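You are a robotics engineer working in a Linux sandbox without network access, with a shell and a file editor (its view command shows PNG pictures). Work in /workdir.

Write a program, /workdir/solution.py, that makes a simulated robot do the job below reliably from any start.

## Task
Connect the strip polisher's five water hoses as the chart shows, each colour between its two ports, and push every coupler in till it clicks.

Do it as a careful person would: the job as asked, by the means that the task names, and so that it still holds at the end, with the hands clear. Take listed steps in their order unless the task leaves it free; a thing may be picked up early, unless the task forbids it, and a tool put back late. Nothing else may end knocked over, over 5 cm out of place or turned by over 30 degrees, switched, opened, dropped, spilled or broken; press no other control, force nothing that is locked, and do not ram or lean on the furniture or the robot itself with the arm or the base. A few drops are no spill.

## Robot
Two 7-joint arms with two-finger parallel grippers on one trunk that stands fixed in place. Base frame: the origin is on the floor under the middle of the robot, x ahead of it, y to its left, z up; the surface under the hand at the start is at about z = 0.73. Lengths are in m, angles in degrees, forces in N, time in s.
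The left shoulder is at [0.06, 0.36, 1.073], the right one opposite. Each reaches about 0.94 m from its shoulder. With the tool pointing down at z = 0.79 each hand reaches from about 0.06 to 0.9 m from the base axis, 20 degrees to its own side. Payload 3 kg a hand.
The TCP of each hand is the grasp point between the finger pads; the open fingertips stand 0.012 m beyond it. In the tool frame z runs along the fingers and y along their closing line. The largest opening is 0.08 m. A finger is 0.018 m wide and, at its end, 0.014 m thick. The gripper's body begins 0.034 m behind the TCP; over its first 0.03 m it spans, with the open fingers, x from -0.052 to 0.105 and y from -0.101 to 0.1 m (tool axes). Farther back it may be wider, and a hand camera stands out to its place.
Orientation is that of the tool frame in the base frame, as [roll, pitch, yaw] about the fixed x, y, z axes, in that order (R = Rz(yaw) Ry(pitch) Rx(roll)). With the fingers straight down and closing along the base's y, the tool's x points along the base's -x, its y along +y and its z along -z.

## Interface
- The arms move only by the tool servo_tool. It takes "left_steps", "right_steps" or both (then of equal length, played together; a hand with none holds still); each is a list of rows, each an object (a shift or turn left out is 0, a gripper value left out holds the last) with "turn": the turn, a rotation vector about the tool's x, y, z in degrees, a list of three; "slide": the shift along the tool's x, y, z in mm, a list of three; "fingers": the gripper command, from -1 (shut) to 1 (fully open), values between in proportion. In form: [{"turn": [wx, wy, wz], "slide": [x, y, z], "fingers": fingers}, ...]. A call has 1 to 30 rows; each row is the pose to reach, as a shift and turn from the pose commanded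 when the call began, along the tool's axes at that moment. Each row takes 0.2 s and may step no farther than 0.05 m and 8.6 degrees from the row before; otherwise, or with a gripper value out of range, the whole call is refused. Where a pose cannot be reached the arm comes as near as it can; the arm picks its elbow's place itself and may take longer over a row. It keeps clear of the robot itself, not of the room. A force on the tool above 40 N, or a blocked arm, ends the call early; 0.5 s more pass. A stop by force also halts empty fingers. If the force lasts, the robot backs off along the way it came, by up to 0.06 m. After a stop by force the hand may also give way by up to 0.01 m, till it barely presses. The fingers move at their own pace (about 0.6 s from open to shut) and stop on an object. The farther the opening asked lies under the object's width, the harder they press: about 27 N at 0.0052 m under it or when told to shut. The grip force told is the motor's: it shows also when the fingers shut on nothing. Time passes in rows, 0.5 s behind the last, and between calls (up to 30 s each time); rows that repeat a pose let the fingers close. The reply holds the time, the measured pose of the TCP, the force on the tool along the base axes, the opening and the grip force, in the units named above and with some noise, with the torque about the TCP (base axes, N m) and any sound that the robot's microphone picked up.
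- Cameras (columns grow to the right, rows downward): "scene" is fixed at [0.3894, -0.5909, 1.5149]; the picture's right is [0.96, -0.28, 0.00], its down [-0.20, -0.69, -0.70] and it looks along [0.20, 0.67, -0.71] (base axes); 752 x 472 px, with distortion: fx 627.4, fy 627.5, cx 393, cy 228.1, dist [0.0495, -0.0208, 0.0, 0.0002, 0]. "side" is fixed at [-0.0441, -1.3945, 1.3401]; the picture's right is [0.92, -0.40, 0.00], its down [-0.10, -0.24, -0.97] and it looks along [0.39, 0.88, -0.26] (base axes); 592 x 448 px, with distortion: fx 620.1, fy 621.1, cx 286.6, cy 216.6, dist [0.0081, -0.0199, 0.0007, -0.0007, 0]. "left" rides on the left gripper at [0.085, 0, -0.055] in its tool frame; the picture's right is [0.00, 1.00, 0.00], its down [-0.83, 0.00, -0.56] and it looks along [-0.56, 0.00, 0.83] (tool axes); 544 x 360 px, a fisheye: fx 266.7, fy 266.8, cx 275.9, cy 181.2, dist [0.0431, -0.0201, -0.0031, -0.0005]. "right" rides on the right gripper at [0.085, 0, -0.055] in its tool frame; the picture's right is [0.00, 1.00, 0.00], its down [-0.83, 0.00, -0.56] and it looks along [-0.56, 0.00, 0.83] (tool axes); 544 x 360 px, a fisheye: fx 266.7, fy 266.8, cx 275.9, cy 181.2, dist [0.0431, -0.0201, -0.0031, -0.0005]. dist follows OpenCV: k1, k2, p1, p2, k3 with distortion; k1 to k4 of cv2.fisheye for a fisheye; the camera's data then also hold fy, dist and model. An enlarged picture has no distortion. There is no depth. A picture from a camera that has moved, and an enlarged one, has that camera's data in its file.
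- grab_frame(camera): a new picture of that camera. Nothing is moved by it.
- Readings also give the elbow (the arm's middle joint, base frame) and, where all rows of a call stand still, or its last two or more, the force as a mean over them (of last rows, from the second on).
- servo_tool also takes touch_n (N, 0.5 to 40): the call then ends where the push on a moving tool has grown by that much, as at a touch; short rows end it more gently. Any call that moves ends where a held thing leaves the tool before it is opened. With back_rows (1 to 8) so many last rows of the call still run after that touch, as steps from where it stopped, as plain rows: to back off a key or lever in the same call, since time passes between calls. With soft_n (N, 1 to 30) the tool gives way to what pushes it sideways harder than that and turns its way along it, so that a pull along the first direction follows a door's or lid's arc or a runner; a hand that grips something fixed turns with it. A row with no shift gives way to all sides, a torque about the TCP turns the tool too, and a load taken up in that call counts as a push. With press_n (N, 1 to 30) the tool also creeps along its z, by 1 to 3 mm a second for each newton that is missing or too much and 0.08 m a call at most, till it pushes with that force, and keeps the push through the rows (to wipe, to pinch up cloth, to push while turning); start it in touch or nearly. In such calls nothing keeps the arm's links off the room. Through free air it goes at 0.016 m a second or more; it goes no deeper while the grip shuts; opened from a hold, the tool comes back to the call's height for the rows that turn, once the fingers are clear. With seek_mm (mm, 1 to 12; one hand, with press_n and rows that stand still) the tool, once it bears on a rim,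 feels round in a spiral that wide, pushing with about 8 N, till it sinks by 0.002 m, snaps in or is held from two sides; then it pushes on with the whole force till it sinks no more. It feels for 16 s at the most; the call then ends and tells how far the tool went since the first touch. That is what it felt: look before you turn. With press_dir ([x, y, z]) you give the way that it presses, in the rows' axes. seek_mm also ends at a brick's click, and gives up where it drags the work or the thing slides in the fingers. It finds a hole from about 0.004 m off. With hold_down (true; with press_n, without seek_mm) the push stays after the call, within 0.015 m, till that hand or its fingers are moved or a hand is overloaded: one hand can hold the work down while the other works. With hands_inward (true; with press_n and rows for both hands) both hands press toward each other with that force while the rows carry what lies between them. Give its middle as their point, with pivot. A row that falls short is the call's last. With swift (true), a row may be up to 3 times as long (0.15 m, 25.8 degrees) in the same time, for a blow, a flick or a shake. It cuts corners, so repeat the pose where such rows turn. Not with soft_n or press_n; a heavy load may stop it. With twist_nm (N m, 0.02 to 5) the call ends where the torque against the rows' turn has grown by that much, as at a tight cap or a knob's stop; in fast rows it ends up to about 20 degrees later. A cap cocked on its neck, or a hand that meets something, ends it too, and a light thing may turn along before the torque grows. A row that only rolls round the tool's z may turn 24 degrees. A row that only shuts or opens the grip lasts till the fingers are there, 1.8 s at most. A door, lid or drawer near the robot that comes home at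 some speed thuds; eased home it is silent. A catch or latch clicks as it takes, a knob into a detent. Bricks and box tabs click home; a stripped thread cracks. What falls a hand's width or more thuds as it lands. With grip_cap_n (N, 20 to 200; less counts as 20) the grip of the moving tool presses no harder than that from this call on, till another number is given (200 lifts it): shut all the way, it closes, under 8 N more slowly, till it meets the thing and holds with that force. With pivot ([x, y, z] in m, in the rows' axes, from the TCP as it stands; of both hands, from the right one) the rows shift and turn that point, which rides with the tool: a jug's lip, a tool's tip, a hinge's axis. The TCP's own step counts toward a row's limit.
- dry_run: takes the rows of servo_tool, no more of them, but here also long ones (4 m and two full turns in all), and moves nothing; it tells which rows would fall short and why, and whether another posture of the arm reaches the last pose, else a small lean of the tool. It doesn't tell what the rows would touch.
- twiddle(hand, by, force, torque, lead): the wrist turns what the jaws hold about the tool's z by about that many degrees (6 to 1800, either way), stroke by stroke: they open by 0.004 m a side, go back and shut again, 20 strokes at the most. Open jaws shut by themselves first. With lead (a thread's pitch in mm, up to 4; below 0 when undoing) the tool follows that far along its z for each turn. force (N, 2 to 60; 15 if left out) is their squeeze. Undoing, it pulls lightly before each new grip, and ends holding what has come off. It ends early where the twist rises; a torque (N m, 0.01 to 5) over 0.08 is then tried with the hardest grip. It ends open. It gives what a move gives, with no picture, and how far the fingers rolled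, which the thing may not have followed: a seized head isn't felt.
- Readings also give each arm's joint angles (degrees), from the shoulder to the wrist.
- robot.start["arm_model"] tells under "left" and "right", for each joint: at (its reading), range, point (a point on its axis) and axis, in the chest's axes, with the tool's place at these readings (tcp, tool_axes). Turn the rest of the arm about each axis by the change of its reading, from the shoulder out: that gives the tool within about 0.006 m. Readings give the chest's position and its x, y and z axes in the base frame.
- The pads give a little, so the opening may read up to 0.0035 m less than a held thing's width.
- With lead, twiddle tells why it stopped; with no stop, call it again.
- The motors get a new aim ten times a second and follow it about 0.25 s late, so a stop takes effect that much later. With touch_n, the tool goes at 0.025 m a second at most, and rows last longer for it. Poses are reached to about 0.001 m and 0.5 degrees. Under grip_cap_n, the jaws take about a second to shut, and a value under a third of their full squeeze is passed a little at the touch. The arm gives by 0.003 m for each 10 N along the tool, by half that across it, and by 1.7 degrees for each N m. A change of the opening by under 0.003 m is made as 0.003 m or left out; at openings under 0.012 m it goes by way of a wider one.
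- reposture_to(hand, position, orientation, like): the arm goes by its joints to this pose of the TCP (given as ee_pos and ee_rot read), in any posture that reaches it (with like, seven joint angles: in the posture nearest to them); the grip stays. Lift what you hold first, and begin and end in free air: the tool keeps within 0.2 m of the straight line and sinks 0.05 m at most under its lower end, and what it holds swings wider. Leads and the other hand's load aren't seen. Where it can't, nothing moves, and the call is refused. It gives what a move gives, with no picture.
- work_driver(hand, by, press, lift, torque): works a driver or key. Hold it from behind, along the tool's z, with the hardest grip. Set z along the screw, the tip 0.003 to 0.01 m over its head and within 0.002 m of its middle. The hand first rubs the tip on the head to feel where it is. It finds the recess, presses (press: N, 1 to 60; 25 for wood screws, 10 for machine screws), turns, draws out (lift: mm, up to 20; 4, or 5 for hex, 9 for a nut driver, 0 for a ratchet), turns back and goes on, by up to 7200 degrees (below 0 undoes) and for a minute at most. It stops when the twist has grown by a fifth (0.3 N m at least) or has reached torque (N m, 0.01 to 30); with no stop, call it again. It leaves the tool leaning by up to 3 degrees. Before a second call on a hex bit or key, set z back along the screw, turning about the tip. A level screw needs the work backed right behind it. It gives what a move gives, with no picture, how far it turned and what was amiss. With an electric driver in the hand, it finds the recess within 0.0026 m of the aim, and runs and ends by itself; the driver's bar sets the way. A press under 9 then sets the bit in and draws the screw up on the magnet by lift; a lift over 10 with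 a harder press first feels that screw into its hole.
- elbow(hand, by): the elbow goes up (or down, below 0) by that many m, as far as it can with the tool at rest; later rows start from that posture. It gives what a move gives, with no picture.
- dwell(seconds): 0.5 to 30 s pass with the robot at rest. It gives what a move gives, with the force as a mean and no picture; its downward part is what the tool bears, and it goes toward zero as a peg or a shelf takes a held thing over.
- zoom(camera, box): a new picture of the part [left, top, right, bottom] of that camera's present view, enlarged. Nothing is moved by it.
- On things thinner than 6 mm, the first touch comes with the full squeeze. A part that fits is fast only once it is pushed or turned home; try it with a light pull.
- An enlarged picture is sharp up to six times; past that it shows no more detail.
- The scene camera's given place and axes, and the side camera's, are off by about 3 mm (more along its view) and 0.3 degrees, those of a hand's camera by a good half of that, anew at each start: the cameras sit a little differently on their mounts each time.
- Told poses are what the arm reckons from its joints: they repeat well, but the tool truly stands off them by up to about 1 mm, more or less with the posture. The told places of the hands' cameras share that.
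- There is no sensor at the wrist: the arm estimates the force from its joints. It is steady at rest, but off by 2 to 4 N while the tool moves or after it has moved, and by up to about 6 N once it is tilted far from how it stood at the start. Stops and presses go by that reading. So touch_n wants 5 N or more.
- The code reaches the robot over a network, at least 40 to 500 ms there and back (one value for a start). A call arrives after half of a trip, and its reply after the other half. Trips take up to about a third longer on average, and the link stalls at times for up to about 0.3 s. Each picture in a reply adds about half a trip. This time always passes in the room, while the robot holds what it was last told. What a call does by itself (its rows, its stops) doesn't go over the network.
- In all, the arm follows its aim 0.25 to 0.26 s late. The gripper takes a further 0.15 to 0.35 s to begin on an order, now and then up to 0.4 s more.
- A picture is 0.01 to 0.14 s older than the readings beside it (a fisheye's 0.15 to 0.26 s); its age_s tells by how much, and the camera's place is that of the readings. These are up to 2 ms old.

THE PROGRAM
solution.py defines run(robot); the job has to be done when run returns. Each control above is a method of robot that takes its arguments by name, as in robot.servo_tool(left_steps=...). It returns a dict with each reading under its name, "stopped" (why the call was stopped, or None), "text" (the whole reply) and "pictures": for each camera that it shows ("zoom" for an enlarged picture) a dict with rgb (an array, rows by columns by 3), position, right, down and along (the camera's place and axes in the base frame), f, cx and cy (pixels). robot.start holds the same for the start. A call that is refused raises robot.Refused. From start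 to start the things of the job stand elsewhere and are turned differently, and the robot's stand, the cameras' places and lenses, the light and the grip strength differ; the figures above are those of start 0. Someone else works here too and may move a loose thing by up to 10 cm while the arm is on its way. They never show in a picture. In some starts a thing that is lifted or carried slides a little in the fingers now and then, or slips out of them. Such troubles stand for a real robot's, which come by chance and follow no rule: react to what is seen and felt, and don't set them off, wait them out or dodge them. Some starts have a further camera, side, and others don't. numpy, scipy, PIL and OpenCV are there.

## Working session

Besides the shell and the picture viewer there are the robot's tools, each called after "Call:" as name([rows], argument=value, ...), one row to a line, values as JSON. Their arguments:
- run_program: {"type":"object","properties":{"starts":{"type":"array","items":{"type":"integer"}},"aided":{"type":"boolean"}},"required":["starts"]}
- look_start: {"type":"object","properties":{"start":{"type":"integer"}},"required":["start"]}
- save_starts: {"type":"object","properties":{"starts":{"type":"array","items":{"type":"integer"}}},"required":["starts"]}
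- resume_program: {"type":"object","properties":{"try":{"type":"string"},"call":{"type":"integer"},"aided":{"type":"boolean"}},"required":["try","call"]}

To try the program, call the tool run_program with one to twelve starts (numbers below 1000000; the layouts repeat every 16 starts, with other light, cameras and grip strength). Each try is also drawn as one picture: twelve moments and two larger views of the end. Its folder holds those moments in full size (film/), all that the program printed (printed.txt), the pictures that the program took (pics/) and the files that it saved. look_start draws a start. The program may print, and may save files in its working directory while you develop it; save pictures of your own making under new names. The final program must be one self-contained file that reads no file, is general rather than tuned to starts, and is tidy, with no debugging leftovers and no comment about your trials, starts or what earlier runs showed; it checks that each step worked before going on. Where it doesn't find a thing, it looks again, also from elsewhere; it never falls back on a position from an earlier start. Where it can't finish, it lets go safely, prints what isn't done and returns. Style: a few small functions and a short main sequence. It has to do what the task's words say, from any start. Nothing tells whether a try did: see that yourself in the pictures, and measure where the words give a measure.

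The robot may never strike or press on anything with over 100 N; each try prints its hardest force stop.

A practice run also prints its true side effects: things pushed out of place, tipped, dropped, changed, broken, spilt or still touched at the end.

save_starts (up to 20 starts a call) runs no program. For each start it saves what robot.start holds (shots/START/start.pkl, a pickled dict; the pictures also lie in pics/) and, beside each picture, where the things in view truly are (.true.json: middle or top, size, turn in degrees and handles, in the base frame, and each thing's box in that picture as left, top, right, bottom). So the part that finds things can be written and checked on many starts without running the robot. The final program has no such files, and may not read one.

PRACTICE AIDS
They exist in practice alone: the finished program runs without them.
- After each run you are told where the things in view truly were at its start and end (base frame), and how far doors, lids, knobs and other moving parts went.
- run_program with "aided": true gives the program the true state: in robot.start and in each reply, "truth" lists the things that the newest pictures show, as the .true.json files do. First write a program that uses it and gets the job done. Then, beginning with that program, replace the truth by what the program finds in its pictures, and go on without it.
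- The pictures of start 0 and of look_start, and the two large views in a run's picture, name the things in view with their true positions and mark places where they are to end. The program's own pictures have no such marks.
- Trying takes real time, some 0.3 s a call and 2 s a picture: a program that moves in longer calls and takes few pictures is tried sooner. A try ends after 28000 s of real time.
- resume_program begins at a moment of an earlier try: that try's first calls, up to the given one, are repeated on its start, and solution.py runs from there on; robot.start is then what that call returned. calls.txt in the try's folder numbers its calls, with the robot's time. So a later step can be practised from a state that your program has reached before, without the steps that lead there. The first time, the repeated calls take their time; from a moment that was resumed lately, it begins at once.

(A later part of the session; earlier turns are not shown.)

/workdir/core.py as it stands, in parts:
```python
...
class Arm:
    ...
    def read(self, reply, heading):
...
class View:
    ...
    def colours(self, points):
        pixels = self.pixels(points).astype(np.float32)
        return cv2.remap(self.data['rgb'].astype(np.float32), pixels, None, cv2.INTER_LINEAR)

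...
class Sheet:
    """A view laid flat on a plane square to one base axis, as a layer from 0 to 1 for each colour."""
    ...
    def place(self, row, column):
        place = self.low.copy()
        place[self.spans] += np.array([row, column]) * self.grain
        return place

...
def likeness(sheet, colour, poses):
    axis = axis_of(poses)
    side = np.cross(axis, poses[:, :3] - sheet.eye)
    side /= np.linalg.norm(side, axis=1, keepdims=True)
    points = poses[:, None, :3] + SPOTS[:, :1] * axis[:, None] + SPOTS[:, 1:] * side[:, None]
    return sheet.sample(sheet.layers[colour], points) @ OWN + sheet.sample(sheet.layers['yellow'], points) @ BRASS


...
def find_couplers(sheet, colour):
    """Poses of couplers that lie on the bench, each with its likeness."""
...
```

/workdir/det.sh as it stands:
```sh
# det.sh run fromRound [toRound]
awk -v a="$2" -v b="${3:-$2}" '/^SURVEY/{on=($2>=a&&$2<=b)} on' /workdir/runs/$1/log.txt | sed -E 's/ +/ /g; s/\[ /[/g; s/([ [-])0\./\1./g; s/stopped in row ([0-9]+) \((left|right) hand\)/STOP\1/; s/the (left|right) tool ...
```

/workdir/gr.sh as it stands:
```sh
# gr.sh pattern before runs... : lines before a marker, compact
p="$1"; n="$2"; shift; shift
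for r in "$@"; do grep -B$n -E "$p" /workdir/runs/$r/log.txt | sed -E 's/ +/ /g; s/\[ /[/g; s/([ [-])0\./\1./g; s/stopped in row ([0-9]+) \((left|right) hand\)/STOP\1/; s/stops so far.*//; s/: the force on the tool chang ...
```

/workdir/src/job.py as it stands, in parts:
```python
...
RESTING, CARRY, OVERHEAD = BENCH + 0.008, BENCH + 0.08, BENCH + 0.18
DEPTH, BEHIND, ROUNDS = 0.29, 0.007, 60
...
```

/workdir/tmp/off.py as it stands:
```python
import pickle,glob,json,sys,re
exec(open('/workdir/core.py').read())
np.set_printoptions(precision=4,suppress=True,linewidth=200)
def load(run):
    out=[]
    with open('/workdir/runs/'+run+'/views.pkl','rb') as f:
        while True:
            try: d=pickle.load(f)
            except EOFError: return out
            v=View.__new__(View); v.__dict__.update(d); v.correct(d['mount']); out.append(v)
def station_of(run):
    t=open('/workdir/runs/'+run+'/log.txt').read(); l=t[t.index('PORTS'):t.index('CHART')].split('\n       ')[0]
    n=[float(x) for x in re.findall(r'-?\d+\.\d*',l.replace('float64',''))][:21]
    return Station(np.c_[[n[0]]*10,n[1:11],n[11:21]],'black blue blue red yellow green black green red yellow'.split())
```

View /workdir/tmp/a.png

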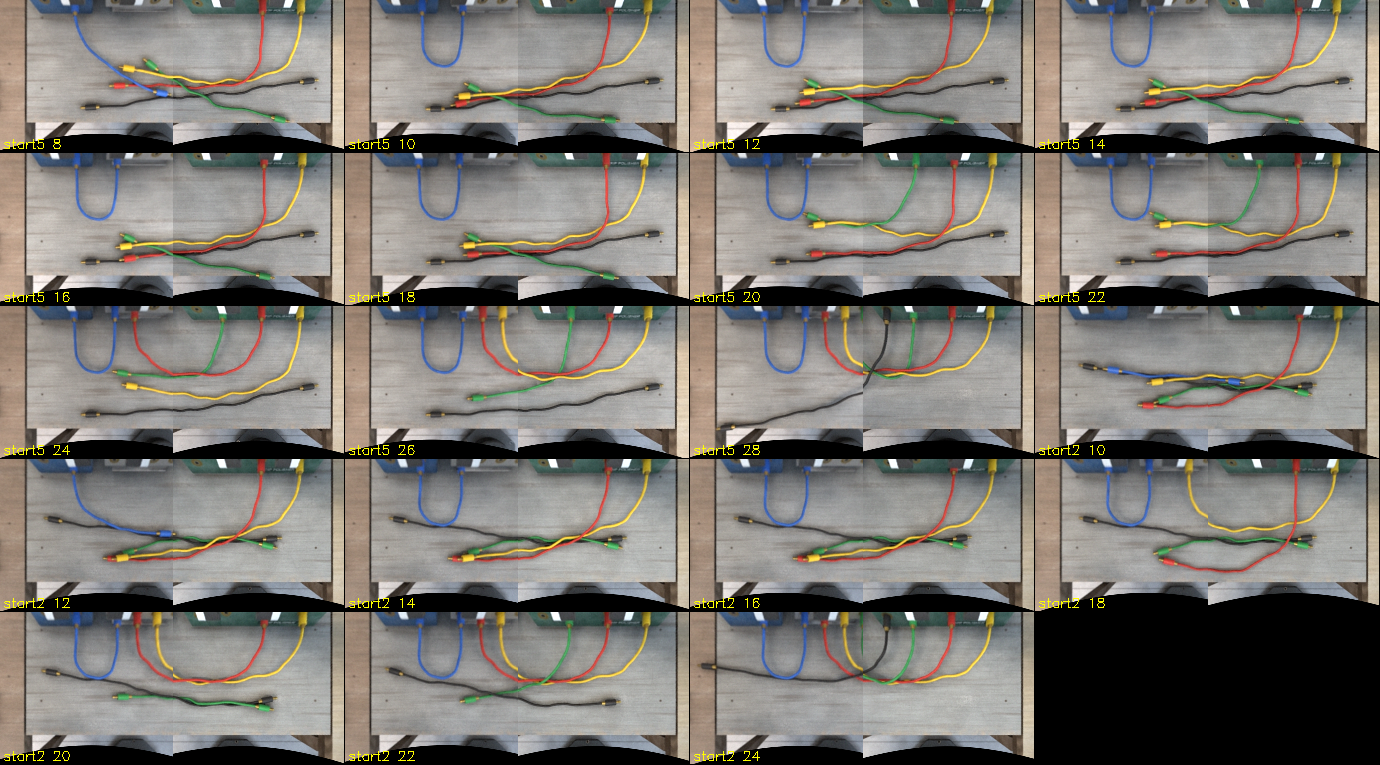

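```bash
cd /workdir && sh gr.sh 'ENDS no' 8 021_start5 021_start2 | grep -v '^--' | awk '{a[NR%9]=$0} /ENDS/{for(i=7;i>=4;i--) print a[(NR-i)%9]; print $0}' | cut -c1-120; sh det.sh 021_start28 0 0 400| sed -E 's/ q \[[^]]*\]//; s/ #[0-9]+ [0-9.]+//' | cut -c1-120 | sed -n '7,14p'; sh det.sh 021_start9 7 7 400| sed -E 's/ q \[[^]]*\]//; s/ #[0-9]+ [0-9.]+//' | cut -c1-130 | sed -n '9,26p'
```

```text
 l [.459 .379 .779] [185. -10.] err [-.8 -.2 -1. ] .0 .1 F [.8 .5 1.2] w .0358 
 l [.463 .38 .754] [185. -10.] err [.6 -.6 2.4] -.0 -.2 F [.1 1. 3.1] w .0358 touch_n STOP13 touch
 l [.463 .379 .757] [185. -10.] err [-.2 .5 -.2] .0 .2 F [-.2 1.1 3.1] w .0358 
 l [.463 .38 .757] [185. -10.] err [. -.5 .5] -.1 -.1 F [.2 -.4 5.9] w .0 
 ENDS no
 l [.537 .375 .804] [160. -10.] err [.5 -.2 -.2] .1 .4 F [-.4 .7 .8] w .0358 
 l [.542 .374 .776] [160. -10.] err [-.1 .3 .6] .1 -.1 F [-.5 .8 2.6] w .0358 
 l [.546 .372 .752] [160. -10.] err [-.8 .3 8.9] .1 -.1 F [.2 .2 3. ] w .0358 touch_n STOP12 touch
 l [.545 .373 .761] [161. -10.] err [-.7 -. -.2] -.1 .0 F [.3 -.6 3.1] w .0358 
 ENDS no
 r [.546 -.108 .802] [184. -10.] err [1. . .9] .0 .1 F [-1. .6 -.7] w .0362 
 r [.55 -.107 .775] [184. -10.] err [-.9 -.3 -.2] .0 .2 F [.1 -.9 -.8] w .0362 
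 r [.555 -.107 .75 ] [184. -10.] err [-.5 -.1 10.1] .0 -.2 F [1.2 -1.3 .3] w .0362 touch_n STOP10 touch
 r [.554 -.107 .761] [184. -10.] err [-.6 -.5 -.1] .0 .2 F [1.9 -.7 .2] w .0363 
 ENDS no
 r [.665 -.044 .798] [198. -27.] err [-. -.1 .3] -.3 .1 F [-.3 -.6 -.3] w .036 
 r [.677 -.04 .773] [198. -27.] err [-.2 .3 -.9] .1 -.0 F [.2 .1 -.5] w .036 
 r [.688 -.036 .75 ] [198. -27.] err [-1.2 .4 3.8] .0 -.1 F [-.3 .3 -.3] w .036 touch_n STOP13: the force on the tool ch
 r [.686 -.036 .755] [198. -27.] err [.1 -.9 -.9] .1 .1 F [.1 -.4 -.4] w .036 
 r [.686 -.037 .754] [198. -27.] err [. -.2 . ] -.0 .4 F [.5 -.3 -1.4] w .0 
 r [.686 -.037 .754] [198. -27.] err [-.1 . . ] -.1 -.4 F [.3 -.2 -1.2] w .036 
 r [.675 -.041 .786] [198. -27.] err [-. .4 -.2] .1 .2 F [2. .1 -.9] w .036 touch_n 
 r [.675 -.04 .91 ] [198. -27.] err [.2 .2 .9] .0 .0 F [1.6 3.6 -2. ] w .036 touch_n 
 l [.672 .255 .739] [200. -5.] err [.3 . 4.1] .1 -.2 F [2. -.8 .2] w .0319 touch_n STOP13: the force on the tool changed by as muc
 l [.672 .256 .744] [200. -5.] err [.1 . -.7] -.0 -.1 F [1.8 -.9 .3] w .0319 
 l [.673 .256 .744] [200. -5.] err [-.3 .7 .6] -.0 -.0 F [.5 -1.7 -.2] w .0053 
 HOSE (d0.056 y0.255 z0.738 h200 p0) k20 
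 D 84,75
 l [.662 .266 .756] [200. -5.] err [.6 -.5 -.1] .0 .0 F [-.1 -.9 -.4] w .0053 touch_n 
 l [.588 .331 .756] [200. -5.] err [-.8 -.3 -.3] .1 .0 F [.3 -.7 . ] w .0053 touch_n 
 l [.588 .331 .742] [200. -5.] err [.5 -.2 1.1] .0 .0 F [.5 -1.8 2.7] w .0053 touch_n 
 FORCE#198
 l [.588 .331 .743] [200. -5.] err [.3 -.3 .2] .0 .0 F [.3 -1.8 1.1] w .0183 STOP3: the force on the tool passed its limit at 40 N
 CAUGHT
 l [.586 .33 .778] [200. -5.] err [.1 . -.8] -.0 -.0 F [1.2 .2 .7] w .0153 touch_n stops so far: 1, the hardest at 40 N
 l [.586 .33 .91 ] [200. -5.] err [-.6 -.7 .4] .0 .0 F [-.5 -.4 -1.1] w .0151 touch_n stops so far: 1, the hardest at 40 N
 THUD 411.1
 l [.558 .329 .93 ] [200. -5.] err [.7 . .2] -.1 -.1 F [.9 -1.2 -.3] w .0151 heard: thud stops so far: 1, the hardest at 40 N
 l [.593 .327 .98 ] [180. 15.] err [-.4 -.3 -.1] .0 .1 F [-.6 -1.5 .7] w .0241 stops so far: 1, the hardest at 40 N
 r [.593 -.053 .98 ] [180. 15.] err [.6 1. .3] -.0 .0 F [-1.4 1.9 .5] w .0233 stops so far: 1, the hardest at 40 N
```

```bash
cd /workdir && sh det.sh 021_start8 9 9 400| sed -E 's/ #[0-9]+ [0-9.]+//; s/ q \[[^]]*\]//' | cut -c1-200 | sed -n '8,32p'; sh gr.sh 'FORCE' 1 021_start28 ; grep -A1 FORCE runs/021_start28/log.txt | tail -1 | cut -c1-260
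```

```text
 l [.482 .193 .743] [257. 35.] err [.5 .2 7.8] -.2 -.2 F [-1.5 2.1 .5] w .0238 touch_n STOP11: the force on the tool changed by as much as was asked; the 
 l [.482 .193 .751] [257. 35.] err [-.1 .1 -.5] .0 .1 F [-1.5 2.1 . ] w .0238 
 l [.482 .193 .751] [257. 35.] err [.1 .1 .2] .1 .0 F [-1.4 2.2 -.4] w .0149 
 SIDES 13
 l [.489 .204 .8 ] [257. 35.] err [-.7 -.6 -.1] -.0 .0 F [-.5 1. -3.4] w .0149 touch_n 
 l [.552 .296 .81 ] [310. 35.] err [.4 .4 .5] -.1 -.1 F [-1.3 .5 -2. ] w .0149 touch_n 
 l [.602 .296 .81 ] [360. 35.] err [. -.7 -.1] .1 .3 F [. .4 -2.1] w .0149 touch_n 
 l [.627 .296 .794] [360. 35.] err [-. 1. -.3] .0 .2 F [-.7 .3 -2.6] w .0149 touch_n 
 l [.659 .296 .794] [360. 35.] err [-8.3 -.2 -.6] .0 -.1 F [1.7 2. -2.4] w .0149 touch_n STOP1: the force on the tool changed by as much as was asked; the c
 l [.651 .296 .793] [360. 35.] err [3. 1.5 5.3] -.2 -.9 F [-7.7 -1.5 -12.7] w .0149 seek_mm press_n went: [.0029, .0014, .0053]
 rock [0, -5, 0] [.6564 .2976 .7997] [-19.1 -3. -8.2] .0149 None
 rock [0, 5, 0] [.6617 .2975 .8014] [-20.8 -2.8 -5.3] .0149 None
 rock [0, 0, 4] [.6637 .2974 .8016] [-23.2 -3.9 -4.1] .0149 None
 rock [0, 0, -4] [.6637 .2979 .8014] [-21.3 -3.1 -3.3] .0149 None
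 l [.664 .298 .801] [360. 34.] err [-.2 -2.8 -2.5] .4 3.0 F [-4.4 2. -4.8] w .0145 seek_mm press_n went: [-.0003, -.003, -.0025]
 rock [0, -8, 0] [.6636 .295 .8001] [-24.3 1.3 -1.8] .0149 None
 rock [0, 8, 0] [.6637 .295 .8 ] [-25.6 1.3 -1.5] .0145 None
 rock [0, 0, 4] [.6636 .2949 .7999] [-25.9 .3 .6] .0149 None
 rock [0, 0, -4] [.6636 .295 .7999] [-23. .2 -.6] .0145 None
 l [.657 .295 .8 ] [360. 36.] err [6.5 1.2 .4] .5 .5 F [-3.8 4.4 -3.7] w .0149 
 PUSH False -14 0 6 n10
 l [.602 .296 .8 ] [361. 37.] err [2. -1.9 .6] -.3 .4 F [.4 .4 -1.8] w .0149 
 l [.552 .296 .81 ] [310. 35.] err [-.4 -.7 .6] .3 -.2 F [-.5 1.2 -3.2] w .0149 touch_n 
 l [.537 .282 .783] [257. 35.] err [.4 1.2 -.2] -.1 -.0 F [-.8 2.6 -.7] w .0149 touch_n 
 l [.537 .284 .744] [257. 35.] err [-.3 -.7 11.3] .1 .0 F [-2. 1.4 -.1] w .0149 touch_n STOP11: the force on the tool changed by as much as was asked; the 
 l [.61 .294 .767] [72. 35.] err [-.2 .1 .3] -.1 -.3 F [-.8 .4 1.2] w .0231 
 FORCE#309
       l #309 649.7 [0.61  0.294 0.742] [72. 35.] err [-0.8 -0.3  2.8] 0.1 0.1 F [-0.6 -0.8  0.6] w 0.0231 q [ 11  38   2 118 -65  41 -39] touch_n stopped in row 13 (left hand): the force on the tool passed its limit at 40 N (the reading stops so far: 1, the h
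```

```bash
cd /workdir && grep -h 'passed its limit' runs/02[01]*/log.txt | sed 's/.*stopped in/stopped in/' | cut -c1-150 | sort | uniq -c; grep -h -m2 -i 'passed its limit' -r runs/021_start28/*.txt | cut -c1-400 | tail -2; cat > tmp/t4.py <<'E'
exec(open('/workdir/tmp/off.py').read())
for run,i,col in (('021_start1',16,'black'),('021_start1',18,'black'),('021_start5',28,'black'),('020_start28',23,'red'),('020_start28',25,'red'),('020_start28',19,'red')):
    st=station_of(run); V=[v for v in load(run) if v.tag=='survey']
    for near in (.03,.06):
        sheets=[Sheet(v,[st.face-DEPTH-near,st.middle+.18*o-.27,RESTING],[st.face+.008,st.middle+.18*o+.27,RESTING],.001) for v,o in zip(V[2*i:2*i+2],(1,-1))]
        fits=sorted([f for s in sheets for f in find_couplers(s,col) if st.face-f[0][0]>.24],key=lambda f:-f[1])
        print(run,i,near,[(round(float(sc),2),round(float(st.face-p[0]),3),round(float(p[1]),3),round(p[3])) for p,sc in fits[:3]])
E
python tmp/t4.py
```

```text
      2 stopped in row 13 (left hand): the force on the tool passed its limit at 40 N (the reading stops so far: 1, the hardest at 40 N
      1 stopped in row 13 (left hand): the force on the tool passed its limit at 40 N (the reading stops so far: 2, the hardest at 45 N
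      1 stopped in row 3 (left hand): the force on the tool passed its limit at 40 N (the readings stops so far: 1, the hardest at 40 N
      1 stopped in row 5 (left hand): the force on the tool passed its limit at 40 N (the readings stops so far: 1, the hardest at 40 N
       l #309 649.7 [0.61  0.294 0.742] [72. 35.] err [-0.8 -0.3  2.8] 0.1 0.1 F [-0.6 -0.8  0.6] w 0.0231 q [ 11  38   2 118 -65  41 -39] touch_n stopped in row 13 (left hand): the force on the tool passed its limit at 40 N (the reading stops so far: 1, the hardest at 40 N
021_start1 16 0.03 [(0.78, 0.293, 0.184, 468), (0.72, 0.306, 0.514, 194), (0.54, 0.252, 0.044, 385)]
021_start1 16 0.06 [(0.79, 0.293, 0.186, 293), (0.73, 0.299, 0.514, 194), (0.63, 0.299, 0.199, 111)]
021_start1 18 0.03 [(1.06, 0.304, 0.049, 203), (0.76, 0.292, 0.154, 288), (0.68, 0.307, 0.061, 192)]
021_start1 18 0.06 [(1.04, 0.304, 0.049, 203), (0.88, 0.308, 0.062, 191), (0.77, 0.293, 0.157, 290)]
021_start5 28 0.03 [(0.86, 0.276, 0.594, 108), (0.8, 0.272, 0.554, 265), (0.76, 0.311, 0.295, 90)]
021_start5 28 0.06 [(0.86, 0.276, 0.594, 108), (0.8, 0.272, 0.554, 265), (0.73, 0.29, 0.259, 276)]
020_start28 23 0.03 [(1.24, 0.303, 0.327, 121), (0.66, 0.28, 0.301, 317), (0.52, 0.257, 0.27, 137)]
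020_start28 23 0.06 [(1.24, 0.303, 0.327, 121), (0.66, 0.28, 0.301, 317), (0.52, 0.257, 0.27, 137)]
020_start28 25 0.03 [(1.09, 0.305, 0.322, 120), (0.66, 0.283, 0.298, 317), (0.52, 0.247, 0.25, 506)]
020_start28 25 0.06 [(1.09, 0.305, 0.322, 120), (0.66, 0.283, 0.298, 317), (0.52, 0.247, 0.25, 506)]
020_start28 19 0.03 [(1.18, 0.288, 0.307, 125), (0.54, 0.26, 0.278, 479)]
020_start28 19 0.06 [(1.18, 0.288, 0.307, 125), (0.54, 0.26, 0.278, 479)]
```

```bash
cd /workdir && cat > tmp/t5.py <<'E'
exec(open('/workdir/tmp/off.py').read())
for run in sys.argv[1:]:
    st=station_of(run); V=[v for v in load(run) if v.tag=='seated']; best={}
    for v in V[-5:]:
        for k in range(10):
            if abs(v.place[1]-st.ports[k,1])>.065: continue
            m=st.ports[k]; s=Sheet(v,m-[.08,.04,0],m+[.02,.04,0],.0005)
            backs=np.arange(.005,.04,.0005); sc=likeness(s,st.colours[k],np.array([[*(m-[b,0,0]),0,0] for b in backs]))
            best[k]=max(best.get(k,(0,0)),(sc.max(),backs[sc.argmax()]))
    print(run,' '.join('%d:%.0f/%.2f'%(k,b*1000,s) for k,(s,b) in sorted(best.items())))
E
python tmp/t5.py 021_start9 021_start28 021_start2 021_start5 021_start8 020_start31 020_start20 019_start20
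```

```text
021_start9 0:13/1.18 1:13/1.03 2:13/1.14 3:13/1.14 4:15/1.26 5:12/0.90 6:12/0.98 7:14/1.19 8:14/1.11 9:16/1.09
021_start28 0:13/1.21 1:13/1.04 2:13/1.20 3:13/1.05 4:15/1.25 5:13/1.18 6:13/1.21 7:12/1.15 8:11/1.11 9:15/1.15
021_start2 0:13/1.14 1:13/1.00 2:13/1.18 3:13/1.15 4:15/1.25 5:12/1.06 6:12/1.09 7:13/1.07 8:13/1.10 9:15/1.05
021_start5 0:12/1.21 1:13/1.02 2:13/1.22 3:13/1.09 4:15/1.21 5:12/0.92 6:13/1.24 7:14/1.19 8:13/1.17 9:15/1.22
021_start8 0:13/1.18 1:13/1.00 2:13/1.20 3:13/1.16 4:15/1.27 5:12/1.09 6:12/1.15 7:13/1.21 8:13/1.17 9:15/1.23
020_start31 0:13/1.24 1:13/1.06 2:13/1.21 3:13/1.17 4:15/1.26 5:13/1.21 6:13/1.25 7:13/1.16 8:12/1.12 9:16/1.18
020_start20 0:12/1.13 1:13/1.05 2:13/1.14 3:14/1.14 4:15/1.22 5:14/1.18 6:14/1.14 7:14/1.22 8:14/1.09 9:16/1.17
019_start20 0:12/1.16 1:14/1.06 2:14/1.20 3:14/1.15 4:17/1.28 5:13/1.10 6:16/1.06 7:14/1.18 8:15/1.11 9:10/1.05
```

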